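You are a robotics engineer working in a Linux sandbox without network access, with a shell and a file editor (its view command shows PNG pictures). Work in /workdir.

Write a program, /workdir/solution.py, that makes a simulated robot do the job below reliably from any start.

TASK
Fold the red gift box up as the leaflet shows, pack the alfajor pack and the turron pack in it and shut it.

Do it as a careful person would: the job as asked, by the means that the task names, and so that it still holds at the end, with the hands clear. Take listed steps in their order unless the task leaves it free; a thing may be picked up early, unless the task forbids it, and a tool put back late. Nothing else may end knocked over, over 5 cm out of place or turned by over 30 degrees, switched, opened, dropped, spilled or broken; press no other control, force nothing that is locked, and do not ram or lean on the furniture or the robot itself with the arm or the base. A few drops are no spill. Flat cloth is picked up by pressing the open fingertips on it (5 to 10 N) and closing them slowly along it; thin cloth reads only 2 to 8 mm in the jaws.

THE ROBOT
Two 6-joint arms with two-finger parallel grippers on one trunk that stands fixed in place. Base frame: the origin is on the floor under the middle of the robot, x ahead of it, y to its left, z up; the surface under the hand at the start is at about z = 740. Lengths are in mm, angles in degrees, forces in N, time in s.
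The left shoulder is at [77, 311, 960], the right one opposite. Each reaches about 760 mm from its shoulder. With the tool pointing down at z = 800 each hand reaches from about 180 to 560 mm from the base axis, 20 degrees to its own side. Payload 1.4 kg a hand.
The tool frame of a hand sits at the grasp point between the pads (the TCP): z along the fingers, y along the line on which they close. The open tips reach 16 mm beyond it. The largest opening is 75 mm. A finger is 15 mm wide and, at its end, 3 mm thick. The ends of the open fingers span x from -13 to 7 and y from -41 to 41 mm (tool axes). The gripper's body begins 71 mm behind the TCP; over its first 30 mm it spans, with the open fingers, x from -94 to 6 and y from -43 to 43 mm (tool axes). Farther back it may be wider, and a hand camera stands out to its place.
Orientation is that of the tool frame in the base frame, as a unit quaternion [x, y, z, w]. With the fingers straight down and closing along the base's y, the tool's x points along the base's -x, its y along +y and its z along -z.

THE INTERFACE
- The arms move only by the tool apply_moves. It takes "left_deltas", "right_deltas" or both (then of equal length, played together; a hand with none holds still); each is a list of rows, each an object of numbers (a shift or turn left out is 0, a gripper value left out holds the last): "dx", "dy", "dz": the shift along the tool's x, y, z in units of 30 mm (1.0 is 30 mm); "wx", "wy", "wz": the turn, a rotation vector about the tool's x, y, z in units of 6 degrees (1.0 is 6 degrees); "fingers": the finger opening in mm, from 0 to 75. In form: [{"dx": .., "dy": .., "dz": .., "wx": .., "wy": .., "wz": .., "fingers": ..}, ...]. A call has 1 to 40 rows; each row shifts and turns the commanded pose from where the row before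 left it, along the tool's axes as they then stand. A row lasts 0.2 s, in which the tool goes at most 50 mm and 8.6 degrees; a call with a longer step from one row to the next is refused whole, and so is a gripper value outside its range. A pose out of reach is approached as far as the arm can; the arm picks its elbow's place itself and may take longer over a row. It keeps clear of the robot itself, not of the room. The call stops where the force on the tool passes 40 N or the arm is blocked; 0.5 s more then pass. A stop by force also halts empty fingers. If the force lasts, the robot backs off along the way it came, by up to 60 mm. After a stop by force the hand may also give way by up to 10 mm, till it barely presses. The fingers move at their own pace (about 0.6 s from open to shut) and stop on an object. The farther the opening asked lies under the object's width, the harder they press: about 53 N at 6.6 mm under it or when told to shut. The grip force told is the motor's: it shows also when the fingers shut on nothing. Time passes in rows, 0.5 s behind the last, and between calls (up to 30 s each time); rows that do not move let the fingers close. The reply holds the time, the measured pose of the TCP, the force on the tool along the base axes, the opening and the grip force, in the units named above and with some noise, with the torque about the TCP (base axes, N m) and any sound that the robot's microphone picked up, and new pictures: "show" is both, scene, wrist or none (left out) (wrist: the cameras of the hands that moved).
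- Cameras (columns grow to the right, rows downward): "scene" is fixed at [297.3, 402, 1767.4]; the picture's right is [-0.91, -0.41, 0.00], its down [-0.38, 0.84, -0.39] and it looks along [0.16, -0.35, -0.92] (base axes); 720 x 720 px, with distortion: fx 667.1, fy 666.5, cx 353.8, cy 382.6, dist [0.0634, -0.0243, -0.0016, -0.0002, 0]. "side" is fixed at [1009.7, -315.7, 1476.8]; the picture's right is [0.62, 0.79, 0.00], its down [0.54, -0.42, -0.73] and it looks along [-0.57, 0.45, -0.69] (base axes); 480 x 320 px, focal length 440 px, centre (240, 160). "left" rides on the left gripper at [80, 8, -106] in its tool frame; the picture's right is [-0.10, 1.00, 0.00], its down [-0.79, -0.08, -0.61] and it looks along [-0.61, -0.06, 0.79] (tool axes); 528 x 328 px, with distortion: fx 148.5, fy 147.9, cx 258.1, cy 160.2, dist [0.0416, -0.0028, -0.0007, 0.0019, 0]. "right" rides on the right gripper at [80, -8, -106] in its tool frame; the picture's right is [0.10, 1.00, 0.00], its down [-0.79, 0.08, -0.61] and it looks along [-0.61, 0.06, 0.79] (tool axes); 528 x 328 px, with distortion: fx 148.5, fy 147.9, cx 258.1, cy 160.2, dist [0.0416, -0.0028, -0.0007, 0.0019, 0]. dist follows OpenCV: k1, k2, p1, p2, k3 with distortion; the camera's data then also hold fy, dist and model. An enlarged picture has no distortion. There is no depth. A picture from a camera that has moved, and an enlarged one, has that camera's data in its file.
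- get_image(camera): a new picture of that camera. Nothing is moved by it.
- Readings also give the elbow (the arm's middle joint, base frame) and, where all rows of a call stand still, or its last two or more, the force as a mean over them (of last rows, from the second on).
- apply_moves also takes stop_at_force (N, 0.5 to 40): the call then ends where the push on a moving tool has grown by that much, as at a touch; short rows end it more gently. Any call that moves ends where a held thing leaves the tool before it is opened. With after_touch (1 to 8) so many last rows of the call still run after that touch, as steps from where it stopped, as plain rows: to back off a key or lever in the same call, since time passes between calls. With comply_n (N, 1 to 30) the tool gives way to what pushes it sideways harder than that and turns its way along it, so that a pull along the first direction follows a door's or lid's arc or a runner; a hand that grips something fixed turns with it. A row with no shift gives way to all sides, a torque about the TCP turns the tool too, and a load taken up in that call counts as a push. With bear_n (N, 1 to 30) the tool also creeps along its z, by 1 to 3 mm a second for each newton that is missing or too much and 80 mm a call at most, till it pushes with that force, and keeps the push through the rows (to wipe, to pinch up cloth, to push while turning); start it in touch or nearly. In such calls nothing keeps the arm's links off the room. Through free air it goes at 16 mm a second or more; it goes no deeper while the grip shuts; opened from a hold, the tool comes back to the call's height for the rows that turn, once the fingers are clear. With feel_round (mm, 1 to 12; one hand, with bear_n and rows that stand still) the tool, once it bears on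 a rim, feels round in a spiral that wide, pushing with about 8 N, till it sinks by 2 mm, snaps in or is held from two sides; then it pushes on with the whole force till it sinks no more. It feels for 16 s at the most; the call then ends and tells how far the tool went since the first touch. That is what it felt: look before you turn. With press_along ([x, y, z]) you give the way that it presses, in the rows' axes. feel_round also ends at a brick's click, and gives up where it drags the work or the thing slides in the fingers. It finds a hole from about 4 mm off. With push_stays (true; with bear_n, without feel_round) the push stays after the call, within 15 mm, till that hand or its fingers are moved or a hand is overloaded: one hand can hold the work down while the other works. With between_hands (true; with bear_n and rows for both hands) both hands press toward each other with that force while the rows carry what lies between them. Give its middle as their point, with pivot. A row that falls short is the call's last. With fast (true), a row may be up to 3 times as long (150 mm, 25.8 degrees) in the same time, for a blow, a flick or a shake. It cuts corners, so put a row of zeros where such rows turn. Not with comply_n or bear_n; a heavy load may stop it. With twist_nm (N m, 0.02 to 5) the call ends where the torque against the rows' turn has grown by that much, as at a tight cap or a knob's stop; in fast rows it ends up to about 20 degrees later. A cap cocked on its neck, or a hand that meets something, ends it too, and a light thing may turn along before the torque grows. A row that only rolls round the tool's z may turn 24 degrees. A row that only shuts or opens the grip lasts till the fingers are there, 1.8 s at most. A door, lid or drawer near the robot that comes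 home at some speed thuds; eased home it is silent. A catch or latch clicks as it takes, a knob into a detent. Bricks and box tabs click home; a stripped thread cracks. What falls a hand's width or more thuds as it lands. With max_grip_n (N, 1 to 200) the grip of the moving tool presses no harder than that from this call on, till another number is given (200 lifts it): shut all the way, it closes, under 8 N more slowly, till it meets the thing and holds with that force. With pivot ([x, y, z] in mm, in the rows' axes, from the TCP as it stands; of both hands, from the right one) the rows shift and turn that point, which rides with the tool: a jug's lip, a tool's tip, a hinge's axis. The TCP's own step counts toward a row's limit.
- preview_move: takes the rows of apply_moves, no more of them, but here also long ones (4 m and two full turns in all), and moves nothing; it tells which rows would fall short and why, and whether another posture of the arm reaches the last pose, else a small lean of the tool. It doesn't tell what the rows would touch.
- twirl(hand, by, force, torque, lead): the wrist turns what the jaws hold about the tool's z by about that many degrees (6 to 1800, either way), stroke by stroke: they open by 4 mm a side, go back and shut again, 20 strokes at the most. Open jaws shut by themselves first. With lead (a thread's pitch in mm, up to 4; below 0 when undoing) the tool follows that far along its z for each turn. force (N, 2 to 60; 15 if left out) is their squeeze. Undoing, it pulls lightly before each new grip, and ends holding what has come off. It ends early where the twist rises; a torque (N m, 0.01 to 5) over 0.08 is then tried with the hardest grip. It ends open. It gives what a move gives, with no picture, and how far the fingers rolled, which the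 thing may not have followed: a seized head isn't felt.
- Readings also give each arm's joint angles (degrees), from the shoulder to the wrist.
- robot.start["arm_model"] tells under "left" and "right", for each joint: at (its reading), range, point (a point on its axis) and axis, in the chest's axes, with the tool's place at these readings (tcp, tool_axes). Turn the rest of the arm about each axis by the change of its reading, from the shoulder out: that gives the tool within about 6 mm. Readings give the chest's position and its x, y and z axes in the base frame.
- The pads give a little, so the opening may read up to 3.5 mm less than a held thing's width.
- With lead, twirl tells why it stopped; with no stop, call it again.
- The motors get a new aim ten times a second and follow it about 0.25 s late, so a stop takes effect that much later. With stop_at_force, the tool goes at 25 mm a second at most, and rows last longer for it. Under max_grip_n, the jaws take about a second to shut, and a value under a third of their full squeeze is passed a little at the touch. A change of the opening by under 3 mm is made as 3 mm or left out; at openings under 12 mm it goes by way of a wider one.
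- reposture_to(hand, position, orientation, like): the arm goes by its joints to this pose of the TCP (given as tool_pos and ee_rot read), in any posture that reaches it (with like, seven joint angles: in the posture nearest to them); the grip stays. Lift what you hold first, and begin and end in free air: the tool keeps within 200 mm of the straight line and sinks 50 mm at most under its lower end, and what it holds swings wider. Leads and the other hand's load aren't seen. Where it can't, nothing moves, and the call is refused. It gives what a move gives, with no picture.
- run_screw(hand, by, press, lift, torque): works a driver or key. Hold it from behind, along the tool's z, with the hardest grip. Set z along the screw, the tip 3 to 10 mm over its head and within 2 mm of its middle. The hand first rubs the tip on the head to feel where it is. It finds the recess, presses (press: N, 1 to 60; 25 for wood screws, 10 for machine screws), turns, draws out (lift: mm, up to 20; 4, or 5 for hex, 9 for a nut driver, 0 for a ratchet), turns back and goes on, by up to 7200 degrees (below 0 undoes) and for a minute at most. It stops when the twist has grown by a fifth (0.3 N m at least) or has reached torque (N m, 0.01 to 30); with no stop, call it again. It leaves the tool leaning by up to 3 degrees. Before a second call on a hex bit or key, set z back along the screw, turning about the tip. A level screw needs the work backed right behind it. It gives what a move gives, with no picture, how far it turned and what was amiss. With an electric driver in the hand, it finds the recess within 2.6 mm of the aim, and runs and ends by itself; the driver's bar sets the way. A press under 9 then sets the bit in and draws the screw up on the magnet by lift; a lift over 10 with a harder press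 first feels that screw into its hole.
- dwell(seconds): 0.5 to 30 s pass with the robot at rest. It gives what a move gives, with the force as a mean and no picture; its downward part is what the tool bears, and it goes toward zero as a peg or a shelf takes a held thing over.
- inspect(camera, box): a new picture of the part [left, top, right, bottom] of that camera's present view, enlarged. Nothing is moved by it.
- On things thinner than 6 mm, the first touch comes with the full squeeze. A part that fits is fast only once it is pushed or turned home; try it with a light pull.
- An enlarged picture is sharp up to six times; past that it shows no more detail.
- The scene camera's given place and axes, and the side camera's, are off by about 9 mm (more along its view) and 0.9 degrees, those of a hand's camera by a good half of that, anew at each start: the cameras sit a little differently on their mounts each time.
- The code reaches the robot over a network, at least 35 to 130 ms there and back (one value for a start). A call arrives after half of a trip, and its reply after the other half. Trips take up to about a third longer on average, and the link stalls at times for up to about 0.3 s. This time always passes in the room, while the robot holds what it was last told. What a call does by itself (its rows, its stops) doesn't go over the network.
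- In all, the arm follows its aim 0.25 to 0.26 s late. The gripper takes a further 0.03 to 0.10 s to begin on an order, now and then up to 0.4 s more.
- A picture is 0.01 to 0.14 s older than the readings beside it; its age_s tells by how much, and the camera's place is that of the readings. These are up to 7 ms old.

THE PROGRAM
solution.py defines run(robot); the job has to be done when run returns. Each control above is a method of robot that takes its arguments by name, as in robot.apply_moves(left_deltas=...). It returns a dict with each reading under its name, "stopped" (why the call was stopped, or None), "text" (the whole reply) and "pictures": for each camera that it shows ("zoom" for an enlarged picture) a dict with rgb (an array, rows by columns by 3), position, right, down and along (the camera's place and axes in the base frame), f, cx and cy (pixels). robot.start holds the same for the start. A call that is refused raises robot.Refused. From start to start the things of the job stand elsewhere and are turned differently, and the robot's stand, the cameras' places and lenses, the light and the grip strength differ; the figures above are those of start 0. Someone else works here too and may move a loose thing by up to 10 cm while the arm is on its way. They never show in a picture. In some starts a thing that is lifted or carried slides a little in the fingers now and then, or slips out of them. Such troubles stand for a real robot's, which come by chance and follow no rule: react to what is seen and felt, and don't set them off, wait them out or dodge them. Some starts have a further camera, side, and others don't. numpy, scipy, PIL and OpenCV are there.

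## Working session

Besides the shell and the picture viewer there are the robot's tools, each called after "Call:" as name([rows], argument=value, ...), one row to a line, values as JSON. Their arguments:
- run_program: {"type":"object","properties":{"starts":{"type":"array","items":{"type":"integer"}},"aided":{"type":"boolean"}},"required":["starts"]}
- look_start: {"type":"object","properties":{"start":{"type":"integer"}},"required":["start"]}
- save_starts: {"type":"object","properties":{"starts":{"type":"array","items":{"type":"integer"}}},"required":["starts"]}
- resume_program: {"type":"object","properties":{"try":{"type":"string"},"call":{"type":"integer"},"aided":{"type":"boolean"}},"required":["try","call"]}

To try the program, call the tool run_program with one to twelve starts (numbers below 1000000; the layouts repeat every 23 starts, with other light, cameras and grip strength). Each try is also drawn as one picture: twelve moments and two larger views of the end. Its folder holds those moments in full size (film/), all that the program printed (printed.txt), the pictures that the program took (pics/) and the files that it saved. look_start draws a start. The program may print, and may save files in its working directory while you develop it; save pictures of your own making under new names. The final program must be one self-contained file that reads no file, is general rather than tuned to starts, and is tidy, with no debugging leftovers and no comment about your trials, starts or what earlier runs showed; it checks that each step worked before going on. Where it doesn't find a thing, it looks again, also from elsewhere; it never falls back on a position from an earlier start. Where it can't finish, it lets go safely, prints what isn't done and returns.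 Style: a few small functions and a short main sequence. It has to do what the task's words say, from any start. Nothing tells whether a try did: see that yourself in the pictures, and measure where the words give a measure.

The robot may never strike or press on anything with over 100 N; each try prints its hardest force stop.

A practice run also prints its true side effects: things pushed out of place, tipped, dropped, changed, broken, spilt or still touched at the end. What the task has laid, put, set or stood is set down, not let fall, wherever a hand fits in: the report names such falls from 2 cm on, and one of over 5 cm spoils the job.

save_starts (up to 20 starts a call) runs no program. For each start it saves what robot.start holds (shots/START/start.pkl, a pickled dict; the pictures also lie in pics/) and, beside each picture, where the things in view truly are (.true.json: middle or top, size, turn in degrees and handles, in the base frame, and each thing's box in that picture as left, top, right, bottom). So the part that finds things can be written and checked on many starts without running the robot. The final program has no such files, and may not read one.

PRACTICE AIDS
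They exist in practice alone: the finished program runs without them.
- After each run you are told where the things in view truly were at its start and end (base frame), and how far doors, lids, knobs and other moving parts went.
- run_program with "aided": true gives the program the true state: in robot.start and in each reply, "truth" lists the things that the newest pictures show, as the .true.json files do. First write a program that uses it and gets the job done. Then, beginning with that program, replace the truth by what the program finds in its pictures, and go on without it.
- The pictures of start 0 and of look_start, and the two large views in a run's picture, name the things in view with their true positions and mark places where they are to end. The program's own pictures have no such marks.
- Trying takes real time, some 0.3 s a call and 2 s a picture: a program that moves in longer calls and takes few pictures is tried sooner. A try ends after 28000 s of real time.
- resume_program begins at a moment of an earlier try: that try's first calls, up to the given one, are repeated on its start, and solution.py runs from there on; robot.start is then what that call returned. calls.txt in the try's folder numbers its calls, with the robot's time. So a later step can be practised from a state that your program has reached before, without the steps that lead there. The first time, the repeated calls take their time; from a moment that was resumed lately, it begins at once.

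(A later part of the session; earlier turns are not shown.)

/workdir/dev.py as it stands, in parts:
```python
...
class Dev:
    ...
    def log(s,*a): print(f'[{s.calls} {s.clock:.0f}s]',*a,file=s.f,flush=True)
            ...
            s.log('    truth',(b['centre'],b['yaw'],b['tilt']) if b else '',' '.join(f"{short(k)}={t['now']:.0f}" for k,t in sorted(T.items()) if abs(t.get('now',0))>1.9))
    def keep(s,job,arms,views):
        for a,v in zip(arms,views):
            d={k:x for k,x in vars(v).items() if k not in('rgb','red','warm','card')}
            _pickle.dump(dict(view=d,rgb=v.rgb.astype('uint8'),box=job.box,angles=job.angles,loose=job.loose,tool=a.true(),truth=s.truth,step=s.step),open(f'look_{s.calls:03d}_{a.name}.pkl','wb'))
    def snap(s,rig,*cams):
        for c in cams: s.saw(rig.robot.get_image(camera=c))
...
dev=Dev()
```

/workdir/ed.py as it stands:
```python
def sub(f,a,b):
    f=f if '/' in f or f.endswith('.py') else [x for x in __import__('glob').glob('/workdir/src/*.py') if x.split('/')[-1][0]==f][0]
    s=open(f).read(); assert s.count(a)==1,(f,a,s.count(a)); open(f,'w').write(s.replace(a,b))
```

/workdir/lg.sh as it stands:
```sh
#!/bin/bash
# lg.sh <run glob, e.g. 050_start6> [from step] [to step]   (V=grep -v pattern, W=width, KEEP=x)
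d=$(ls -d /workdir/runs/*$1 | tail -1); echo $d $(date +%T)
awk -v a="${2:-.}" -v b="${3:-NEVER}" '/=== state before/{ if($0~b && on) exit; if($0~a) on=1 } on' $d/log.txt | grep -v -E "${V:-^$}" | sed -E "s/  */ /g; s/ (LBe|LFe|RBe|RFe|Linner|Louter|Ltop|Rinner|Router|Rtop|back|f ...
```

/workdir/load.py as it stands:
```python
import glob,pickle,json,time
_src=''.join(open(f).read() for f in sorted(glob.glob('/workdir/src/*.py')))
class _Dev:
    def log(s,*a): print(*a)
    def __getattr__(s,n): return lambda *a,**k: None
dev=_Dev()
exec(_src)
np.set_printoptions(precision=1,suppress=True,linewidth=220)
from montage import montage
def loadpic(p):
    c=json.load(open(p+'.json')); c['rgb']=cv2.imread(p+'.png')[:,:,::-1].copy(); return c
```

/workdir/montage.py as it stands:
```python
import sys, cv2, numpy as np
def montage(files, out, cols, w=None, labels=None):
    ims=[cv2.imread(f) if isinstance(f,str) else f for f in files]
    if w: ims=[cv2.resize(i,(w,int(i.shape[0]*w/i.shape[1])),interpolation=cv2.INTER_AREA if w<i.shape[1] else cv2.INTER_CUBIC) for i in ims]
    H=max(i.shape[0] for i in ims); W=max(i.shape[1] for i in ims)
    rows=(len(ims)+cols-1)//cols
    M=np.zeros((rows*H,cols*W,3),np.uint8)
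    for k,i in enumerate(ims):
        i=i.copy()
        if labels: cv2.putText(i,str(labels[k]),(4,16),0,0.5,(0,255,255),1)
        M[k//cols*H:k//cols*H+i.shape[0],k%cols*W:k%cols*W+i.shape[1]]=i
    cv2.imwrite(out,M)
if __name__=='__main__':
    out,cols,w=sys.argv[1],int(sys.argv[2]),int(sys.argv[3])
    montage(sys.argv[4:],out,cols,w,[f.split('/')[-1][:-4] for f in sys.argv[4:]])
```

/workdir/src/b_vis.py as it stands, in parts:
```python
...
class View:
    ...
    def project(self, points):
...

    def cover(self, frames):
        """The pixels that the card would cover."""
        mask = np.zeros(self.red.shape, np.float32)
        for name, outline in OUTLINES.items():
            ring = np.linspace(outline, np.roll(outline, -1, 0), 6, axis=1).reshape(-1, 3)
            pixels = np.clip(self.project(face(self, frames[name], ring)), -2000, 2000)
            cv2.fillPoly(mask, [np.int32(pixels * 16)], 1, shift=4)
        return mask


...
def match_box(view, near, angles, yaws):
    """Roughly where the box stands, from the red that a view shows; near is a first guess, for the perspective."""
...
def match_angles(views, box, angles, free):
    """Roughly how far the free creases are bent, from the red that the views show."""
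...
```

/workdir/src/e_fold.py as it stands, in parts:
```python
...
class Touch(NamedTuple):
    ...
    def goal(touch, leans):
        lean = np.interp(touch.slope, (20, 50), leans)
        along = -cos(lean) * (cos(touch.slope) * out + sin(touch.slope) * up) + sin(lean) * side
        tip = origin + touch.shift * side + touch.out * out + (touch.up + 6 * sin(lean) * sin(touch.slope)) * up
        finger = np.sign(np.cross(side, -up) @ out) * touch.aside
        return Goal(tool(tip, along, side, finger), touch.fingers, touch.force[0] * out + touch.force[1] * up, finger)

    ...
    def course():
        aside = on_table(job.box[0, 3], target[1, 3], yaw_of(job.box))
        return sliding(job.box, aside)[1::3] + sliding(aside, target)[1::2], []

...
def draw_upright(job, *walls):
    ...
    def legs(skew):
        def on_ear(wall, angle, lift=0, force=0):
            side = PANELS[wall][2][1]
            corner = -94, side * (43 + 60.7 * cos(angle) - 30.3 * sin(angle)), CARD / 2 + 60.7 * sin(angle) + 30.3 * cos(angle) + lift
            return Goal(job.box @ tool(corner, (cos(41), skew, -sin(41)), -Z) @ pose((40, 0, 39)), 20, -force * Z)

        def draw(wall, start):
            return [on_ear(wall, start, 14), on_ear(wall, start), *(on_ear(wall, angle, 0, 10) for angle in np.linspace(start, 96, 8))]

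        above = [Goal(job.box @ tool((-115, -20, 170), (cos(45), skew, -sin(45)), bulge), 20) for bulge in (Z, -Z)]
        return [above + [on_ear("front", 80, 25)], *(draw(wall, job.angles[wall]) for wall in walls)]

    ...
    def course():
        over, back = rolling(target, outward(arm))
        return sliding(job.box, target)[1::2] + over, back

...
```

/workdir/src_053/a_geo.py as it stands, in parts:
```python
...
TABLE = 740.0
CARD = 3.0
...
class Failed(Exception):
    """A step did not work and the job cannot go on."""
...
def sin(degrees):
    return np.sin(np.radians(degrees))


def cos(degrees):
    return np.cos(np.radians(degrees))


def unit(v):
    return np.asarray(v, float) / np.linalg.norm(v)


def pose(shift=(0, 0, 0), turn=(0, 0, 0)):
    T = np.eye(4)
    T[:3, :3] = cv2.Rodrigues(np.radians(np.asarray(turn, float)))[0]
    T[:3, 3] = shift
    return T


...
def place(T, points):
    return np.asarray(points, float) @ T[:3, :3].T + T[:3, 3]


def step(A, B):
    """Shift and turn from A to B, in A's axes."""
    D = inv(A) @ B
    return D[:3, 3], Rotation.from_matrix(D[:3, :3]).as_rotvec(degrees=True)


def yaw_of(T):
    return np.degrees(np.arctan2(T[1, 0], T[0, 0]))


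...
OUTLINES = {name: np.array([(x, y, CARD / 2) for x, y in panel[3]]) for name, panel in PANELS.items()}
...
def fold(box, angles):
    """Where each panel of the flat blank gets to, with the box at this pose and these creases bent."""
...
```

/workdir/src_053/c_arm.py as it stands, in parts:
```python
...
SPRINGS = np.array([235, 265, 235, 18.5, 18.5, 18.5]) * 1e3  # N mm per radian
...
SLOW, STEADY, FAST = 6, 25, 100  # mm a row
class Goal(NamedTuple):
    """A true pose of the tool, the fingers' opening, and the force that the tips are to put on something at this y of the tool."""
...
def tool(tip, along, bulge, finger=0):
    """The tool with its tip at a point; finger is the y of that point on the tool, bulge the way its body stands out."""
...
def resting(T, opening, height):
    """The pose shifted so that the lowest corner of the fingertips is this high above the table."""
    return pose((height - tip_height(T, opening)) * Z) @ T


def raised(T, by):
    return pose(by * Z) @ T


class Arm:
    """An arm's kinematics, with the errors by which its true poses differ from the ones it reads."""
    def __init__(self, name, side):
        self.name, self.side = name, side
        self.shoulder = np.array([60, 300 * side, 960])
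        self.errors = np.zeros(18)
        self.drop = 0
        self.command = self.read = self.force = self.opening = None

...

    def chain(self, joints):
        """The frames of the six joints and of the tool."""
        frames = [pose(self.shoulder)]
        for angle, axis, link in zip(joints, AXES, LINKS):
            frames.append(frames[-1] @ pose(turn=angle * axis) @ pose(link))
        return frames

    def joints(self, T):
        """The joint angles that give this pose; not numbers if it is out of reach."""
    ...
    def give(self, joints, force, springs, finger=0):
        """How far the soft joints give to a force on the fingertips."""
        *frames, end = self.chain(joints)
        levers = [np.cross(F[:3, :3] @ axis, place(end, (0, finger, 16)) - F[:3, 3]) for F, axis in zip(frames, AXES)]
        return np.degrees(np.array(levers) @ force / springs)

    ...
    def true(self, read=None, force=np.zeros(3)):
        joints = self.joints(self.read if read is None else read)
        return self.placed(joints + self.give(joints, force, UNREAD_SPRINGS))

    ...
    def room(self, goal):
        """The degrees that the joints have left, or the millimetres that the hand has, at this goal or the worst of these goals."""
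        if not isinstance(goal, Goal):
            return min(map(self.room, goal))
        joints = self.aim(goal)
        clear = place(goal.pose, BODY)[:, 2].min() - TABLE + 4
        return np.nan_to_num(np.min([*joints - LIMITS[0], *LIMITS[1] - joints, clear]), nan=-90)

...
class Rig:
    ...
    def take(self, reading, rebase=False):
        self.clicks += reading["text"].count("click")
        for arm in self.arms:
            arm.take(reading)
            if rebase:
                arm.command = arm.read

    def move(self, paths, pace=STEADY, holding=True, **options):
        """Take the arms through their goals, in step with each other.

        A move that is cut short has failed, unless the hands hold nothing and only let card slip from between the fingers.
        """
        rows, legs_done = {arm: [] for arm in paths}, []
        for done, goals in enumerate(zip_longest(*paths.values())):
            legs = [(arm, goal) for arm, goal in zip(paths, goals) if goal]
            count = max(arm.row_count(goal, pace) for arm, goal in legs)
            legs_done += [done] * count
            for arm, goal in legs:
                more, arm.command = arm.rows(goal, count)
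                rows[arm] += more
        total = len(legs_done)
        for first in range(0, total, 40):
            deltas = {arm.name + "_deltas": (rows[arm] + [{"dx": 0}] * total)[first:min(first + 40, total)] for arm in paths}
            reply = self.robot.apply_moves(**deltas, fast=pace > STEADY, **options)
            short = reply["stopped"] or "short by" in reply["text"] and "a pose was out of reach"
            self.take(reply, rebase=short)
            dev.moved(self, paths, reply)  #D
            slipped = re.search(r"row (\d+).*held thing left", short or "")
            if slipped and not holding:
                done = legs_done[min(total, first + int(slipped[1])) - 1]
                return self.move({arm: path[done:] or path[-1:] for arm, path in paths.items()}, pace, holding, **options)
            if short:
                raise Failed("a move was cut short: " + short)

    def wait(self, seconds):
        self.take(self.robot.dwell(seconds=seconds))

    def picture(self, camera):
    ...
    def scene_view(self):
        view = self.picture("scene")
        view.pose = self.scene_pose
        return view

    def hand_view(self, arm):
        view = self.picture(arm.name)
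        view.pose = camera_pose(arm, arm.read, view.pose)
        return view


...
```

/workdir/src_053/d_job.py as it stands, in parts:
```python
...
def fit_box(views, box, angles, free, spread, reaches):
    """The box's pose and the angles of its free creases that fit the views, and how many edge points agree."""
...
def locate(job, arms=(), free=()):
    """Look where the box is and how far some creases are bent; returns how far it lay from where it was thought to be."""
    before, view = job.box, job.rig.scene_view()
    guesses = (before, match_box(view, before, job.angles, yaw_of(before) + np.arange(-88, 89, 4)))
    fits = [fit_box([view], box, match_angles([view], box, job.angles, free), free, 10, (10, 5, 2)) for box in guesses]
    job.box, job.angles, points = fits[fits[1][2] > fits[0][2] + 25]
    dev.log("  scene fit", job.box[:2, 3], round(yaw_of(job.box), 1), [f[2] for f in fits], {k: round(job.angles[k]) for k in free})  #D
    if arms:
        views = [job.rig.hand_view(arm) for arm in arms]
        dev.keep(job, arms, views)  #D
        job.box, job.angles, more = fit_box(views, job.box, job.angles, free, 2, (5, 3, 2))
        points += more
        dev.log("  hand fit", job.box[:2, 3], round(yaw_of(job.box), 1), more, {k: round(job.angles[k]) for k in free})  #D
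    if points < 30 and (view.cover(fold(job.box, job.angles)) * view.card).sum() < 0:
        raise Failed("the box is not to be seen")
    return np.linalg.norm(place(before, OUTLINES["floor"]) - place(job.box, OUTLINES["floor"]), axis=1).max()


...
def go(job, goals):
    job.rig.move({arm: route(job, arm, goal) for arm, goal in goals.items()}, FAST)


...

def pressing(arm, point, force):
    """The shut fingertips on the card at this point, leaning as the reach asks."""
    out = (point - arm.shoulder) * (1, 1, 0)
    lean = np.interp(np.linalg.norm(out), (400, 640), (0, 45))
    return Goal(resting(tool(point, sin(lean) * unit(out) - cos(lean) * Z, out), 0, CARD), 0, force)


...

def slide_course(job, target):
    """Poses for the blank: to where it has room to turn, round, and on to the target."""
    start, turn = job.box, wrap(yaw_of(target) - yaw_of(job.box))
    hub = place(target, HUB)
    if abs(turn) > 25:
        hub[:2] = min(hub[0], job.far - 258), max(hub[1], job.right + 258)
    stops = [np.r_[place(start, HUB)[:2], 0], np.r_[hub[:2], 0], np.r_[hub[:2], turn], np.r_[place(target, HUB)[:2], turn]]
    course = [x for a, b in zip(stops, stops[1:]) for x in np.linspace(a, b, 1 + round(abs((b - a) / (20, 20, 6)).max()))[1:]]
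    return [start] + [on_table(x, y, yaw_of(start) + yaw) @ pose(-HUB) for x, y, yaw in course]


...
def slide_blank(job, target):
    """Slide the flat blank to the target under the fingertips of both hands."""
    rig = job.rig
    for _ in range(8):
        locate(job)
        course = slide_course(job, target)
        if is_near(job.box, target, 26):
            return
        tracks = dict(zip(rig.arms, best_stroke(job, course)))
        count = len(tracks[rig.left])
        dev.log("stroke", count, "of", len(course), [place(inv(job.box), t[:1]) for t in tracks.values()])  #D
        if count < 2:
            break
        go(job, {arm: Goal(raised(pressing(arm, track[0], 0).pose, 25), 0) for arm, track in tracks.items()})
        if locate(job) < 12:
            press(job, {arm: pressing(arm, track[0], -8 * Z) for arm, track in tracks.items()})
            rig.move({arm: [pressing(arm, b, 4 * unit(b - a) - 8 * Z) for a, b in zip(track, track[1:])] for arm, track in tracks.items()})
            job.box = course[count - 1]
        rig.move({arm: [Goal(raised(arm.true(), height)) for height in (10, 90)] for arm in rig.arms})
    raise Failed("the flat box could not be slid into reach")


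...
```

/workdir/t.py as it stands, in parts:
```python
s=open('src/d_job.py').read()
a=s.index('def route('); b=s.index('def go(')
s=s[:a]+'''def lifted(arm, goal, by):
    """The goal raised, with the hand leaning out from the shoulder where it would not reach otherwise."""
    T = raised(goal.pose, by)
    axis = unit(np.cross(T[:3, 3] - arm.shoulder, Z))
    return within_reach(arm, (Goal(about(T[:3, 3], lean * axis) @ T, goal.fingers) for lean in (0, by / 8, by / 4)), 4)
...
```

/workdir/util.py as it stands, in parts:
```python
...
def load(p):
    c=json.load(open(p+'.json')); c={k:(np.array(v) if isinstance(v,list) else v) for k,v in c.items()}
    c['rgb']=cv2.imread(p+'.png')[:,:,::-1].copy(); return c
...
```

```bash
cd /workdir && ls runs/053_start4/pics | grep scene.png | tr '\n' ' '; for f in runs/053_start4/pics/*scene.json; do python3 -c "
import json,sys; d=json.load(open('$f')); print('$f'[-14:-5], d.get('clock',d.get('time')), end='; ')"; done; python3 -c "
import json; print(json.load(open('/workdir/runs/053_start4/pics/000_scene.json')))"
```

```text
000_scene.png 001_scene.png 003_scene.png 022_scene.png 041_scene.png 042_scene.png 044_scene.png 052_scene.png 056_scene.png 069_scene.png 082_scene.png 095_scene.png 108_scene.png 121_scene.png 139_scene.png 152_scene.png 155_scene.png 158_scene.png 168_scene.png 186_scene.png 189_scene.png 191_scene.png 209_scene.png 213_scene.png 220_scene.png 227_scene.png 229_scene.png 288_scene.png 289_scene.png 296_scene.png 303_scene.png 305_scene.png 357_scene.png 358_scene.png 365_scene.png 372_scene.png 374_scene.png 411_scene.png 418_scene.png 420_scene.png 427_scene.png 429_scene.png 436_scene.png 442_scene.png 444_scene.png 451_scene.png 453_scene.png 466_scene.png 468_scene.png 475_scene.png 477_scene.png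 000_scene None; 001_scene None; 003_scene None; 022_scene None; 041_scene None; 042_scene None; 044_scene None; 052_scene None; 056_scene None; 069_scene None; 082_scene None; 095_scene None; 108_scene None; 121_scene None; 139_scene None; 152_scene None; 155_scene None; 158_scene None; 168_scene None; 186_scene None; 189_scene None; 191_scene None; 209_scene None; 213_scene None; 220_scene None; 227_scene None; 229_scene None; 288_scene None; 289_scene None; 296_scene None; 303_scene None; 305_scene None; 357_scene None; 358_scene None; 365_scene None; 372_scene None; 374_scene None; 411_scene None; 418_scene None; 420_scene None; 427_scene None; 429_scene None; 436_scene None; 442_scene None; 444_scene None; 451_scene None; 453_scene None; 466_scene None; 468_scene None; 475_scene None; 477_scene None; {'position': [106.2, 718.8, 1497.7], 'right': [-0.8018, -0.5976, 0.0], 'down': [-0.4187, 0.5618, -0.7135], 'along': [0.4264, -0.5721, -0.7007], 'f': 830.1, 'cx': 353.8, 'cy': 382.6, 'fy': 829.4, 'dist': [0.0634, -0.0243, -0.0016, -0.0002, 0], 'model': 'radial', 'age_s': 0.111}
```

```bash
cd /workdir && df -h . | tail -1; nproc; python3 - <<'E'
import cv2,numpy as np
ims=[cv2.imread(f'runs/053_start4/pics/{n}_scene.png')[150:600,120:620] for n in (213,220,227,229)]
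cv2.imwrite('/tmp/m.png',np.vstack([np.hstack(ims[:2]),np.hstack(ims[2:])]))
E
```

```text
/dev/vda        252G  3.5G   78G   5% /
2
```

View /tmp/m.png

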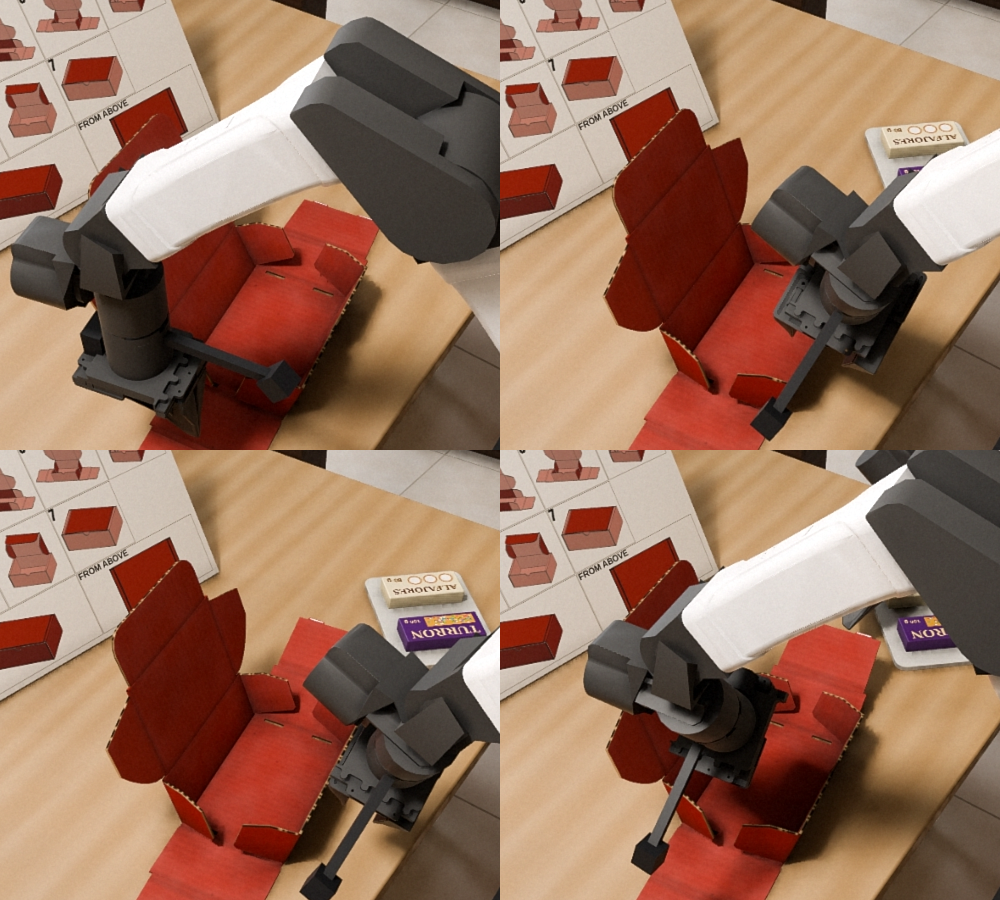

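```bash
cd /workdir && ./lg.sh 053_start1 loosen_front | head -36 | cut -c1-200; ./lg.sh 053_start11 loosen_front | head -50 | cut -c1-200; cat ed.py; cat t28.py | head -60
```

```text
/workdir/runs/053_start1 03:00:31
[35 43s] === state before loosen_front call 35
[36 43s] scene fit [388. 116.] 144.0 [281, 282] {}
[36 43s] stroke 23 of 26 [array([[116., 90., 0.]]), array([[-196., 0., 0.]])]
[37 55s] L tip [241.7 112.2 769.4] off [0.4 0.8 1.4] F [0.4 0.9 0.7] w 0.0
[37 55s] R tip [544.3 -0.6 773.1] off [-2.3 -1.4 1.9] F [-2.3 -1.1 0.6] w 0.0
[38 55s] scene fit [388. 116.] 144.0 [153, 153] {}
[39 57s] L tip [241. 112.4 744.3] off [-0.3 1.1 1.3] F [-0.5 0.3 0.5] w 0.0
[39 57s] R tip [544.6 -0.1 746.5] off [-1.9 -0.9 0.3] F [-1. -0.8 0.3] w 0.0
[40 57s] L tip [240.8 112.5 743.9] off [-0.5 1.1 0.9] F [-0.1 0.6 0.5] w 0.0
[40 57s] R tip [543.6 -0.6 743.9] off [-3. -1.4 -2.3] F [-0.8 0.3 3.1] w 0.0
[41 58s] L tip [241. 112. 743.] off [-0.3 0.7 0. ] F [0.1 -0.7 -0.2] w 0.0
[41 58s] R tip [544.3 0. 747.1] off [-2.3 -0.8 0.9] F [-1.2 -0.8 9.7] w 0.0
[42 59s] L tip [241. 112.4 742.9] off [-0.3 1. -0.1] F [0.6 0.4 0.2] w 0.0
[42 59s] R tip [544.1 -0.5 745.8] off [-2.4 -1.3 -0.4] F [-2.6 -1.5 12.2] w 0.0
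[42 59s] drop [np.float64(0.8), np.float64(-1.7)]
[43 65s] L tip [485.4 225.6 741.1] off [10.3 -4. -2.3] F [0.3 -0.3 0.1] w 0.0
[43 65s] R tip [321.2 53.3 750. ] off [78.2 50.7 7. ] F [18.6 4. 3. ] w 0.0
[44 68s] L tip [484.2 227.3 832.3] off [-1.1 1.6 1.2] F [1.8 0.3 -0.6] w 0.0
[44 68s] R tip [313.3 48.2 834.9] off [-1.3 -2. -1.5] F [1.8 -0.2 -1.2] w 0.0
[45 68s] truth ([262.0, 219.0, 742.0], 158.0, 0) Lwing=5
[45 68s] scene fit [405.8 102. ] 28.1 [10, 20] {}
[45 68s] FAILED loosen_front the box is not to be seen
[46 69s] L tip [482.5 228.1 834.6] off [-1. 0.9 2.4] F [-0.7 0.2 -0.2] w 15.1
[46 69s] R tip [311.7 46.6 833.5] off [-1.1 -1.8 -1.4] F [0. 0.3 -0.4] w 15.1
[47 71s] L tip [475.9 228.8 894.6] off [-1.1 -0.5 0.2] F [-0.1 0. -1.2] w 15.1
[48 73s] L tip [230. 484.4 962.4] off [-0.5 1.6 2.4] F [0.5 0. 1.1] w 15.1
[49 74s] R tip [291.4 37.4 886.5] off [-2.8 0.5 -3.7] F [-0.2 -0.4 -1.2] w 15.1
[50 76s] R tip [230.3 -479.5 962.3] off [-0.2 3.3 2.3] F [0.4 -0.1 -0.5] w 15.1
[51 76s] scene fit [401.4 100.2] 27.4 [8, 20] {}
[52 76s] scene fit [401.1 99.1] 26.7 [7, 17] {}
[52 76s] stroke 5 of 5 [array([[45., 267., 0.]]), array([[-116., -90., 0.]])]
[53 80s] L tip [318.6 359.2 772.1] off [-2.8 1.2 4.1] F [0.1 0.8 0.6] w 0.0
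[53 80s] R tip [334.8 -36.1 770.5] off [-3. -2.7 2.5] F [-0.1 -0.4 0.5] w 0.0
[54 80s] truth ([262.0, 219.0, 742.0], 158.0, 0) Lwing=5
[54 80s] scene fit [399.4 92.7] 27.3 [5, 19] {}
/workdir/runs/053_start11 03:00:31
[35 42s] === state before loosen_front call 35
[36 42s] scene fit [348. 144.] -112.0 [311, 311] {}
[36 42s] stroke 22 of 22 [array([[-108., 190., 0.]]), array([[126., 0., 0.]])]
[37 54s] L tip [565.2 174.6 770.7] off [0.5 1.6 0.4] F [-1. 0.3 0.6] w 0.0
[37 54s] R tip [304.4 22.3 774.6] off [3.5 -4.9 6.5] F [0.1 0.4 1.3] w 0.0
[38 54s] scene fit [348.1 144.3] -112.1 [209, 209] {}
[39 55s] L tip [564.3 173.7 746.4] off [-0.3 0.8 1.1] F [-0.8 0.4 1. ] w 0.0
[39 55s] R tip [302.6 24.7 745.7] off [1.8 -2.5 2.6] F [0. -1.4 0.6] w 0.0
[40 56s] L tip [566.1 173.3 747.5] off [1.4 0.3 2.2] F [1. -0.9 5.4] w 0.0
[40 56s] R tip [301.7 25.5 742.5] off [0.9 -1.7 -0.7] F [-0.2 -0.6 0.7] w 0.0
[41 57s] L tip [565.4 174.9 744.4] off [0.8 2. -0.9] F [0.7 0.6 5.2] w 0.0
[41 57s] R tip [301.8 25.2 741.2] off [1. -2. -2.] F [-0.5 -0.4 3.4] w 0.0
[42 58s] L tip [565.8 174.3 745.8] off [1.2 1.3 0.5] F [0.8 0.5 8.4] w 0.0
[42 58s] R tip [302. 25.9 743.7] off [1.2 -1.3 0.5] F [0.8 0.1 9.8] w 0.0
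[42 58s] drop [np.float64(1.9), np.float64(-2.1)]
[43 63s] !! stopped in row 22 (left hand): the force on the tool passed its limit at 40 N (the readings are from after the stop); the commanded pose is now the measured one
[43 63s] L tip [351.6 313.5 741.2] off [90.9 45.6 -1.8] F [-1. 0.7 6. ] w 0.0
[43 63s] R tip [508.6 71.4 748.1] off [-15.5 -49.9 1. ] F [1.7 0.5 1. ] w 0.0
[43 63s] FAILED loosen_front a move was cut short: stopped in row 22 (left hand): the force on the tool passed its limit at 40 N (the readings are from after the stop); the commanded pose is now the m
[44 64s] L tip [352.2 319.5 742.3] off [0.7 6.2 1.5] F [0.6 2.1 6.8] w 14.7
[44 64s] R tip [510.1 71. 748.7] off [2.4 -0.2 1.6] F [0.8 0.7 3. ] w 14.8
[45 65s] L tip [338.3 315.4 797.8] off [-2.1 1.4 -2.5] F [0.5 0.7 -0.5] w 15.0
[46 67s] L tip [234.9 483.4 958.7] off [4.4 0.5 -1.3] F [-2. -1.1 -0.4] w 15.0
[47 68s] R tip [478.1 49.1 795.8] off [-3.7 -1. -1. ] F [0.6 1.8 -0.2] w 15.0
[48 71s] R tip [227.2 -486. 967. ] off [-3.3 -3.2 7. ] F [0.3 -0.2 0.8] w 15.0
[49 71s] truth ([396.0, 136.0, 742.0], -38.0, 0) 
[49 71s] scene fit [389.6 134.7] -39.2 [15, 312] {}
[50 71s] truth ([396.0, 136.0, 742.0], -38.0, 0) 
[50 71s] scene fit [389.6 134.7] -39.2 [312, 312] {}
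[50 71s] stroke 11 of 11 [array([[-45., 267., 0.]]), array([[116., -90., 0.]])]
[51 75s] L tip [517.5 366.9 768.2] off [-6. -3.1 -1.1] F [-2.3 -0.6 0.6] w 0.0
[51 75s] R tip [417. -12.7 775.7] off [-5.6 -4.3 6.4] F [-1.5 -2. 0.5] w 0.0
[52 75s] truth ([396.0, 136.0, 742.0], -38.0, 0) 
[52 75s] scene fit [389.6 134.6] -39.2 [279, 279] {}
[53 77s] L tip [520.7 368.7 744.2] off [-2.8 -1.3 -0.2] F [-1.1 0.2 3.1] w 0.0
[53 77s] R tip [416.5 -10. 745.6] off [-6.2 -1.6 1.4] F [0.5 0.7 0.3] w 0.0
[54 78s] L tip [522.1 369.1 745.6] off [-1.4 -0.9 1.2] F [0.4 0.6 10. ] w 0.0
[54 78s] R tip [416.5 -10.8 744.2] off [-6.1 -2.4 -0.1] F [0.7 0.5 3.2] w 0.0
[55 79s] L tip [521.3 368.7 743.5] off [-2.2 -1.3 -0.9] F [-0.7 -0.4 11.6] w 0.0
[55 79s] R tip [416.5 -10.4 744.5] off [-6.1 -2. 0.2] F [1.2 0.3 6.6] w 0.0
[56 80s] L tip [522.9 368.5 745.6] off [-0.7 -1.6 1.3] F [1.3 -0.2 16.1] w 0.0
[56 80s] R tip [416. -11.4 743.8] off [-6.6 -3. -0.5] F [-0.6 -0.9 8.7] w 0.0
[56 80s] drop [np.float64(3.5), np.float64(-2.5)]
[57 83s] !! stopped in row 12 (right hand): the force on the tool passed its limit at 40 N (the readings are from after the stop); the commanded pose is now the measured one
[57 83s] L tip [346.3 367.7 742.1] off [37. 13.1 -0.9] F [-1.1 0.6 4.1] w 0.0
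[57 83s] R tip [469.2 -5.6 745.6] off [-60.7 -36.6 -0.6] F [-0.1 0.8 3.4] w 0.1
[57 83s] FAILED loosen_front a move was cut short: stopped in row 12 (right hand): the force on the tool passed its limit at 40 N (the readings are from after the stop); the commanded pose is now the 
[58 84s] L tip [347.7 363.8 742.4] off [1.2 -3.8 0.6] F [-0.2 -0.9 3.6] w 14.8
[58 84s] R tip [467.8 -4.2 745.3] off [-0.9 2.1 0.7] F [-2. -1.6 4. ] w 15.3
def sub(f,a,b):
    f=f if '/' in f or f.endswith('.py') else [x for x in __import__('glob').glob('/workdir/src/*.py') if x.split('/')[-1][0]==f][0]
    s=open(f).read(); assert s.count(a)==1,(f,a,s.count(a)); open(f,'w').write(s.replace(a,b))
exec(open('fake.py').read())
import sys,os
from multiprocessing import Pool
ROOM={0:(260,760,-128),1:(192,690,-180),2:(296,740,-66),3:(236,724,-24),4:(284,720,10),5:(224,688,-120),6:(272,752,-252),7:(348,868,-152),8:(296,756,-216),9:(268,760,-110),10:(236,724,-54),11:(176,664,-112),12:(292,712,-124),13:(168,652,-197),14:(240,672,-136),15:(244,700,29),16:(304,780,-152),17:(188,655,-174),18:(280,736,-148),19:(236,696,-170),20:(244,744,-192),21:(336,792,-64),22:(152,620,-144)}
if not os.path.exists('packs.pkl'):
    P={}
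    for n in range(23):
        st=pickle.load(open(f'shots/{n}/start.pkl','rb')); v=View(st['pictures']['scene']); box,v.pose=find_blank(v)
        P[n]=box,{k:find_label(v,k,pose((450,-100,TABLE+28)),380) for k in LABELS}
    pickle.dump(P,open('packs.pkl','wb'))
P=pickle.load(open('packs.pkl','rb'))
class V: pass
Rig.scene_view=lambda s:None; Rig.hand_view=lambda s,a:None
packed=lambda *a:True
STEPS=eval(sys.argv[2]) if len(sys.argv)>2 else (loosen_front,loosen_flap,raise_back_wall,raise_front_wall,fold_left_ears,fold_right_ears,close_right_side,close_left_side,pack_alfajor,pack_turron,fold_flap,fold_wings,lead_wings_in,shut_lid)
Fake.hold=lambda s,h: 48 if s.pack else 30 if s.lid else min(s.w[h],66)
def f(n):
    global find_label
    box,packs=P[n]
    good=[p for s,p in packs.values() if s>0.6] or [pose((430,-200,768),30*Z)]
    def find_label(view,name,near,reach): return 1,(packs[name][1] if packs[name][0]>0.6 else good[0])
    job=Job(Fake()); F=job.rig.robot; F.job=job; job.box=box; job.near,job.far,job.right=ROOM[n]; out=[]
    for s in STEPS:
        F.track=[]; F.pack='pack' in s.__name__; F.lid=s is shut_lid; F.held=48 if F.pack else 2
        try: s(job)
        except Failed as e: out.append(f'FAILED {s.__name__} {e}'); break
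        r=report(job); v=np.array(r[1:r.index(']')].split(),int) if r else np.full(6,999)
        if (v<(5,215,150,145,12,-9)).any(): out.append(f'{s.__name__} {r[:r.index(" at")]}')
    return f'{n} t={F.t:.0f} '+'; '.join(out)
with Pool(2) as p: print('\n'.join(p.map(f,eval(sys.argv[1]))))
```

```bash
cd /workdir && export OMP_NUM_THREADS=1 && cp -r src src_055 && cat > t50.py <<'E'
exec(open('load.py').read())
arm=Arm('left',1)
def C(goal):
    q=arm.joints(goal.pose)
    if np.isnan(q).any(): return None
    cols=[]
    for f in np.eye(3):
        dq=arm.give(q,f,SPRINGS); cols.append(place(arm.chain(q+dq)[-1],16*Z)-place(arm.chain(q)[-1],16*Z))
    return np.array(cols).T
for bearing in (-45,0):
  for reach in (220,300,400,480,560,640):
    out=np.array([cos(bearing),sin(bearing),0]); p=arm.shoulder*(1,1,0)+reach*out+TABLE*Z; row=[]
    for side in (0,15,25,38,-38):
        lean=np.interp(reach,(400,640),(0,45))
        along=cos(side)*(sin(lean)*out-cos(lean)*Z)-sin(side)*np.cross(Z,out)
        g=Goal(resting(tool(p,along,out),0,CARD),0)
        c=C(g)
        row.append('   ---   ' if c is None else f'{np.hypot(*c[2,:2])/c[2,2]:.2f} k{1/c[2,2]:.1f} r{arm.room(g):.0f}')
    print(bearing,reach,' | '.join(row))
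E
python3 t50.py
```

```text
-45 220 0.82 k3.3 r39 | 1.25 k2.3 r40 | 1.28 k1.5 r43 | 1.04 k0.9 r39 | 1.07 k0.9 r39
-45 300 0.28 k2.1 r57 | 0.76 k1.7 r55 | 0.91 k1.2 r52 | 0.82 k0.8 r39 | 0.85 k0.8 r39
-45 400 0.04 k1.3 r42 | 0.46 k1.1 r40 | 0.61 k0.9 r37 | 0.61 k0.7 r30 | 0.63 k0.7 r30
-45 480 1.00 k0.9 r47 | 0.87 k0.8 r45 | 0.71 k0.7 r40 | 0.55 k0.6 r29 | 0.57 k0.6 r29
-45 560 1.06 k0.5 r42 | 0.95 k0.5 r38 | 0.77 k0.5 r31 | 0.52 k0.4 r13 | 0.53 k0.4 r13
-45 640 0.83 k0.3 r27 | 0.76 k0.3 r24 | 0.64 k0.3 r15 |    ---    |    ---   
0 220 0.69 k3.3 r39 | 1.26 k2.3 r40 | 1.29 k1.5 r43 | 1.04 k0.9 r39 | 1.05 k0.9 r39
0 300 0.20 k2.1 r57 | 0.78 k1.7 r55 | 0.92 k1.2 r52 | 0.82 k0.8 r39 | 0.83 k0.8 r39
0 400 0.03 k1.3 r42 | 0.48 k1.1 r40 | 0.62 k0.9 r37 | 0.61 k0.7 r30 | 0.62 k0.7 r30
0 480 1.04 k0.9 r47 | 0.89 k0.8 r45 | 0.73 k0.7 r40 | 0.56 k0.6 r29 | 0.57 k0.6 r29
0 560 1.08 k0.5 r42 | 0.96 k0.5 r38 | 0.78 k0.5 r31 | 0.53 k0.4 r13 | 0.53 k0.4 r13
0 640 0.83 k0.3 r27 | 0.76 k0.3 r24 | 0.64 k0.3 r15 |    ---    |    ---   
```

```bash
cd /workdir && export OMP_NUM_THREADS=1 && python3 - <<'E'
from ed import sub
# 1 command mismatch
sub('c','''        self.drop = 0
        self.command''','''        self.drop = self.rests = 0
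        self.command''')
sub('c','''    def chain(self, joints):''','''    def rest(self):
        """In free air the arm rests about where it was sent, so the mean of such readings tells what it holds for its command."""
        self.rests += 1
        self.command = self.command @ pose(*np.divide(step(self.command, self.read), min(self.rests, 8)))

    def chain(self, joints):''')
sub('c','''            if rebase:
                arm.command = arm.read
''','''            if rebase:
                arm.command, arm.rests = arm.read, 0
''')
sub('c','''                raise Failed("a move was cut short: " + short)
''','''                raise Failed("a move was cut short: " + short)
        if pace == FAST:
            for arm in paths:
                arm.rest()
''')
# arm mask
sub('c','''        view.pose = self.scene_pose
        return view
''','''        view.pose = self.scene_pose
        for arm in self.arms:
            view.overlook(np.array(arm.chain(arm.joints(arm.read)))[:, :3, 3], 70)
        return view
''')
sub('b','''    def cover(self, frames):''','''    def overlook(self, chain, radius):
        """Within the radius of a chain of links, what is not red may hide card."""
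        mask = np.zeros(self.red.shape, np.uint8)
        for point in np.linspace(chain[:-1], chain[1:], 8).reshape(-1, 3):
            cv2.circle(mask, np.int32(self.project(point).clip(-2000, 2000)), int(self.focal[0] * radius / np.linalg.norm(point - self.pose[:3, 3])), 1, -1)
        self.card[(mask > 0) & (self.card < 0)] = 0

    def cover(self, frames):''')
# locate
sub('d','''    before, view = job.box, job.rig.scene_view()
    guesses = (before, match_box(view, before, job.angles, yaw_of(before) + np.arange(-88, 89, 4)))
    fits = [fit_box([view], box, match_angles([view], box, job.angles, free), free, 10, (10, 5, 2)) for box in guesses]
    job.box, job.angles, points = fits[fits[1][2] > fits[0][2] + 25]
    dev.log("  scene fit", job.box[:2, 3], round(yaw_of(job.box), 1), [f[2] for f in fits], {k: round(job.angles[k]) for k in free})  #D
    if arms:
        views = [job.rig.hand_view(arm) for arm in arms]
        dev.keep(job, arms, views)  #D
        job.box, job.angles, more = fit_box(views, job.box, job.angles, free, 2, (5, 3, 2))
        points += more
        dev.log("  hand fit", job.box[:2, 3], round(yaw_of(job.box), 1), more, {k: round(job.angles[k]) for k in free})  #D
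    if points < 30 and (view.cover(fold(job.box, job.angles)) * view.card).sum() < 0:
        raise Failed("the box is not to be seen")
    return np.linalg.norm(place(before, OUTLINES["floor"]) - place(job.box, OUTLINES["floor"]), axis=1).max()
''','''    before, view, turn = job.box, job.rig.scene_view(), 88 if job.angles else 180
    dev.keep(job, "scene", view, free)  #D
    guesses = (before, match_box(view, before, job.angles, yaw_of(before) + np.arange(-turn, turn + 1, 4)))
    fits = [fit_box([view], box, match_angles([view], box, job.angles, free), free, 10, (10, 5, 2)) for box in guesses]
    box, angles, points = fits[fits[1][2] > fits[0][2] + 25]
    dev.log("  scene fit", box[:2, 3], round(yaw_of(box), 1), [f[2] for f in fits], {k: round(angles[k]) for k in free})  #D
    if arms:
        views = [job.rig.hand_view(arm) for arm in arms]
        for arm, seen in zip(arms, views): dev.keep(job, arm.name, seen, free)  #D
        box, angles, more = fit_box(views, box, angles, free, 2, (5, 3, 2))
        points += more
        dev.log("  hand fit", box[:2, 3], round(yaw_of(box), 1), more, {k: round(angles[k]) for k in free})  #D
    if points < 30 and np.average(view.card, weights=view.cover(fold(box, angles)) + 1e-9) < 0.1:
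        raise Failed("the box is not to be seen")
    job.box, job.angles = box, angles
    return np.linalg.norm(place(before, OUTLINES["floor"]) - place(box, OUTLINES["floor"]), axis=1).max()
''')
sub('dev.py',open('dev.py').read().split("    def keep(")[1].split("    def snap(")[0],'''s,job,cam,v,free):
        d={k:x for k,x in vars(v).items() if k not in('rgb','red','warm','card')}
        _pickle.dump(dict(view=d,jpg=cv2.imencode('.jpg',v.rgb[...,::-1].astype('uint8'),[cv2.IMWRITE_JPEG_QUALITY,97,cv2.IMWRITE_JPEG_SAMPLING_FACTOR,0x111111])[1],box=job.box,angles=job.angles,free=list(free),reads=[a.read for a in job.rig.arms],tools=[a.true() for a in job.rig.arms],truth=s.truth,step=s.step),open(f'look_{s.calls:03d}_{cam}.pkl','wb'))
''')
# press / slide
s=open('src/d_job.py').read()
old=s[s.index('def pressing('):s.index('def slide_course(')]
sub('d',old,'''def pressing(arm, point, force, sideways=0):
    """The shut fingertips on the card at this point. The hand leans back as the reach asks, and to its own side, which makes it yield."""
    reach, out = np.linalg.norm((point - arm.shoulder)[:2]), unit((point - arm.shoulder) * (1, 1, 0))
    back, aside = np.interp(reach, (400, 640), (0, 45)), arm.side * np.interp(reach, (480, 640), (sideways, sideways / 2))
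    along = cos(aside) * (sin(back) * out - cos(back) * Z) + sin(aside) * np.cross(out, Z)
    return Goal(resting(tool(point, along, out), 0, CARD), 0, force)


def bear_down(job, paths):
    """Move with the fingertips pressed on the card; where they come to rest tells how far off each arm's height is. Returns whether all press."""
    job.rig.move(paths)
    firm = {arm: arm.force[2] > -0.5 * path[-1].force[2] for arm, path in paths.items()}
    for arm, path in paths.items():
        high = (place(arm.true(force=arm.force), 16 * Z) - place(path[-1].pose, 16 * Z))[2]
        arm.drop += high if firm[arm] else min(high, -1.5)
    return all(firm.values())


def press(job, goals):
    """Set the fingertips down and press, in stages."""
    for _ in range(4):
        drops = np.array([arm.drop for arm in goals])
        job.rig.move({arm: [Goal(raised(goal.pose, height), goal.fingers) for height in (6, 0)] for arm, goal in goals.items()}, 10)
        firm = [bear_down(job, {arm: [goal._replace(force=share * goal.force)] for arm, goal in goals.items()}) for share in (0.4, 0.8, 1)]
        dev.log("  drop", [round(float(arm.drop), 1) for arm in goals], firm)  #D
        if firm[-1] and abs(drops - [arm.drop for arm in goals]).max() < 4:
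            return
    raise Failed("the fingertips do not come to press on the card")


''')
sub('d','''        go(job, {arm: Goal(raised(pressing(arm, track[0], 0).pose, 25), 0) for arm, track in tracks.items()})
        if locate(job) < 12:
            press(job, {arm: pressing(arm, track[0], -8 * Z) for arm, track in tracks.items()})
            rig.move({arm: [pressing(arm, b, 4 * unit(b - a) - 8 * Z) for a, b in zip(track, track[1:])] for arm, track in tracks.items()})
            job.box = course[count - 1]
''','''        paths = {arm: [pressing(arm, b, 4.5 * unit(b - a) - 9 * Z, 38) for a, b in zip(track, track[1:])] for arm, track in tracks.items()}
        downs = {arm: pressing(arm, track[0], -9 * Z, 38) for arm, track in tracks.items()}
        go(job, {arm: Goal(raised(goal.pose, 25), 0) for arm, goal in downs.items()})
        if locate(job) < 12:
            press(job, downs)
            for first in range(0, count - 1, 5):
                bear_down(job, {arm: path[first:first + 5] for arm, path in paths.items()})
            job.box = course[count - 1]
''')
# draw
sub('e','*(draw(wall, job.angles[wall]) for wall in walls)]','*(draw(wall, min(job.angles[wall], 75)) for wall in walls)]')
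E
sed -n 1,200p fake.py | cut -c1-220
```

```text
# offline dry run: ideal robot; per call: joint room, wrist x, wrist gap, gripper gap, lowest body point, panels touched
exec(open('load.py').read())
from scipy.spatial import cKDTree
def _box(x0,x1,y0,y1,z0,z1,d=5):
    g=np.stack(np.meshgrid(*[np.linspace(a,b,max(2,int(abs(b-a)/d)+1)) for a,b in((x0,x1),(y0,y1),(z0,z1))],indexing='ij'),-1)
    m=np.ones(g.shape[:3],bool); m[1:-1,1:-1,1:-1]=False; return g[m]
_BODY=np.concatenate([_box(-95,7,-47,47,-86,-60),_box(75,101,-21,21,-134,-106),_box(-14,75,-4,4,-128,-120),
    np.array([(-44+30*cos(a),30*sin(a),z) for a in range(0,360,12) for z in range(-170,-86,6)])])
_ZS=np.arange(16,-60,-3.)
_FING=np.array([(x,y,z) for z in _ZS for x in np.linspace(np.interp(-z,(-16,35,50),(-5,-50,-95)),7,int(4+(16-z)/4)) for y in(0,np.interp(-z,(-16,10,50),(2.5,7.5,27)))])
def gripper_points(w):
    F=_FING.copy(); F[:,1]=np.minimum(47,F[:,1]+w/2); return np.concatenate([F,F*(1,-1,1),_BODY])
_SPH=np.array([(cos(a)*cos(b),sin(a)*cos(b),sin(b)) for a in range(0,360,15) for b in range(-75,76,15)])
class Fake:
    class Refused(Exception): pass
    def __init__(s):
        s.T={}; s.w={'left':75,'right':75}; s.track=[]; s.t=0; s.n=0
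        for h,sd in(('left',1),('right',-1)): s.T[h]=Arm(h,sd).parked(np.array([300,0,1800.])).pose
        s.start=s.reply()
    def reply(s):
        r=dict(text='click' if s.low() else '',stopped=None,clock=s.t)
        for h in s.T:
            r[h+'_tool_pos']=s.T[h][:3,3]; r[h+'_ee_rot']=Rotation.from_matrix(s.T[h][:3,:3]).as_quat(); r[h+'_contact_force']=[0,0,10]; r[h+'_gripper_width']=max(s.w[h],s.held); r[h+'_grasp_force']=0
        return r
    held=2
    def low(s): return any(place(T,(1,0,16))[2]<757 for T in s.T.values())
    def apply_moves(s,fast=False,**kw):
        import inspect
        rows={h:kw[h+'_deltas'] for h in s.T if h+'_deltas' in kw}; s.n+=1
        who='/'.join(f.function for f in inspect.stack()[2:5][::-1] if f.function not in('trial','<module>'))+':'+''.join(h[0] for h in rows)
        for i in range(len(next(iter(rows.values())))):
            for h,R in rows.items():
                g=lambda *k: np.array([R[i].get(a,0) for a in k]); d,t=g('dx','dy','dz')*30,g('wx','wy','wz')*6
                assert np.linalg.norm(d)<(150 if fast else 50) and np.linalg.norm(t)<(25.8 if fast else 8.6),(d,t)
                T0=s.T[h]; s.T[h]=s.T[h]@pose(d,t); s.w[h]=R[i].get('fingers',s.w[h]) if kw.get("max_grip_n",200)>15 or kw.get("max_grip_n")==3 else max(R[i].get('fingers',s.w[h]),s.hold(h))
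            s.t+=.2; s.track.append((s.n,who,dict(s.T),dict(s.w),s.job.box,dict(s.job.angles)))
        s.t+=.5; return s.reply()
    def hold(s,h): return min(s.w[h],66)
    def dwell(s,seconds): s.t+=seconds; return s.reply()
def locate(job,arms=(),free=(),turn=0):
    for k in free: job.angles.setdefault(k,0)
    return 0
def side_look(job): go(job,{job.rig.right: Goal(job.box @ tool((190, 0, 110), (-cos(28), 0.3, -sin(28)), Z), 75)})
_init=Rig.__init__
def _i(s,r): _init(s,r); s.scene_pose=pose((300,0,1800))
Rig.__init__=_i
dev.log=lambda *a:None
_press=press
def press(job,goals,height=CARD):
    job.rig.move({arm: [Goal(raised(goal.pose, 6), goal.fingers)] for arm, goal in goals.items()})
    job.rig.move({arm: [Goal(goal.pose), Goal(goal.pose,goal.fingers)] for arm, goal in goals.items()}, 10)
    assert all(a.room(g)>0 for a,g in goals.items())
def touched(P,box,angles):
    out=set()
    for name,F in fold(box,angles).items():
        if name is None: continue
        q=place(inv(F),P); q=q[abs(q[:,2]-1.5)<3]; c=OUTLINES[name][:,:2].astype(np.float32)
        q=q[(q[:,:2]>c.min(0)).all(1)&(q[:,:2]<c.max(0)).all(1)]
        if any(cv2.pointPolygonTest(c,(float(x),float(y)),False)>0 for x,y,_ in q): out.add(''.join(w[0] for w in name.split()[:-1]).upper()+name.split()[-1])
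    return out
def report(job,verbose=False):
    F=job.rig.robot; out={}; hits={}; names={}; last=None
    for n,who,T1,w,box,angles in F.track:
      for k in((.33,.67,1) if verbose and last else(1,)):
        T={h:last[h]@pose(*[k*v for v in step(last[h],T1[h])]) if last else T1[h] for h in T1}
        W={};G={};A={}
        for a in job.rig.arms:
            q=a.joints(T[a.name]); fr=a.chain(q); W[a.name]=np.linspace(fr[3][:3,3],fr[4][:3,3],5); G[a.name]=place(T[a.name],gripper_points(w[a.name]))
            A[a.name]=(np.concatenate([W[a.name][::2],np.linspace(fr[2][:3,3],fr[3][:3,3],6)])[:,None]+42*_SPH).reshape(-1,3)
        row=[min(np.minimum(a.joints(T[a.name])-LIMITS[0],LIMITS[1]-a.joints(T[a.name])).min() for a in job.rig.arms),
             min(W[h][-1,0] for h in W),min(G[h][G[h][:,2]<930][:,0].min(initial=300) for h in W),np.linalg.norm(W['left'][:,None]-W['right'][None],axis=2).min(),
             min(99,cKDTree(np.r_[G['left'][::3],A['left']]).query(np.r_[G['right'][::3],A['right']],distance_upper_bound=99)[0].min()),min(G[h][2*len(_FING):,2].min() for h in W)-TABLE]
        out[n]=np.minimum(out.get(n,1e9),row); names[n]=who
        if verbose:
            for h in W:
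                if h[0] in who.split(':')[1]: hits.setdefault(n,set()).update(h[0]+'.'+x for x in touched(np.r_[G[h][np.r_[_FING[:,2],_FING[:,2],_BODY[:,2]]<0],A[h]],box,angles))
      last=T1
    if verbose:
        for n,r in out.items():
            if verbose>1 or hits.get(n) or (r<(8,200,145,150,12,8)).any(): print('   ',n,names[n],r.round().astype(int),*sorted(hits.get(n,())))
    if not out: return ''
    A=np.array(list(out.values())); return f'{A.min(0).round().astype(int)} at {np.array(list(out))[A.argmin(0)]} t={F.t:.0f}'
def trial(box,angles,*steps,verbose=False,room=None):
    job=Job(Fake()); job.rig.robot.job=job; job.fail=''; job.box=box; job.angles=dict(angles); job.near,job.far,job.right=room or (box[0,3]-125,box[0,3]+245,box[1,3]-165)
    try:
        for s in steps: s(job)
    except Failed as e: job.fail=f'FAILED {s.__name__} {e}'
    job.rep=report(job,verbose>0 and verbose)
    if verbose>=0: print(box[:2,3],job.right,job.rep,job.fail)
    return job
```

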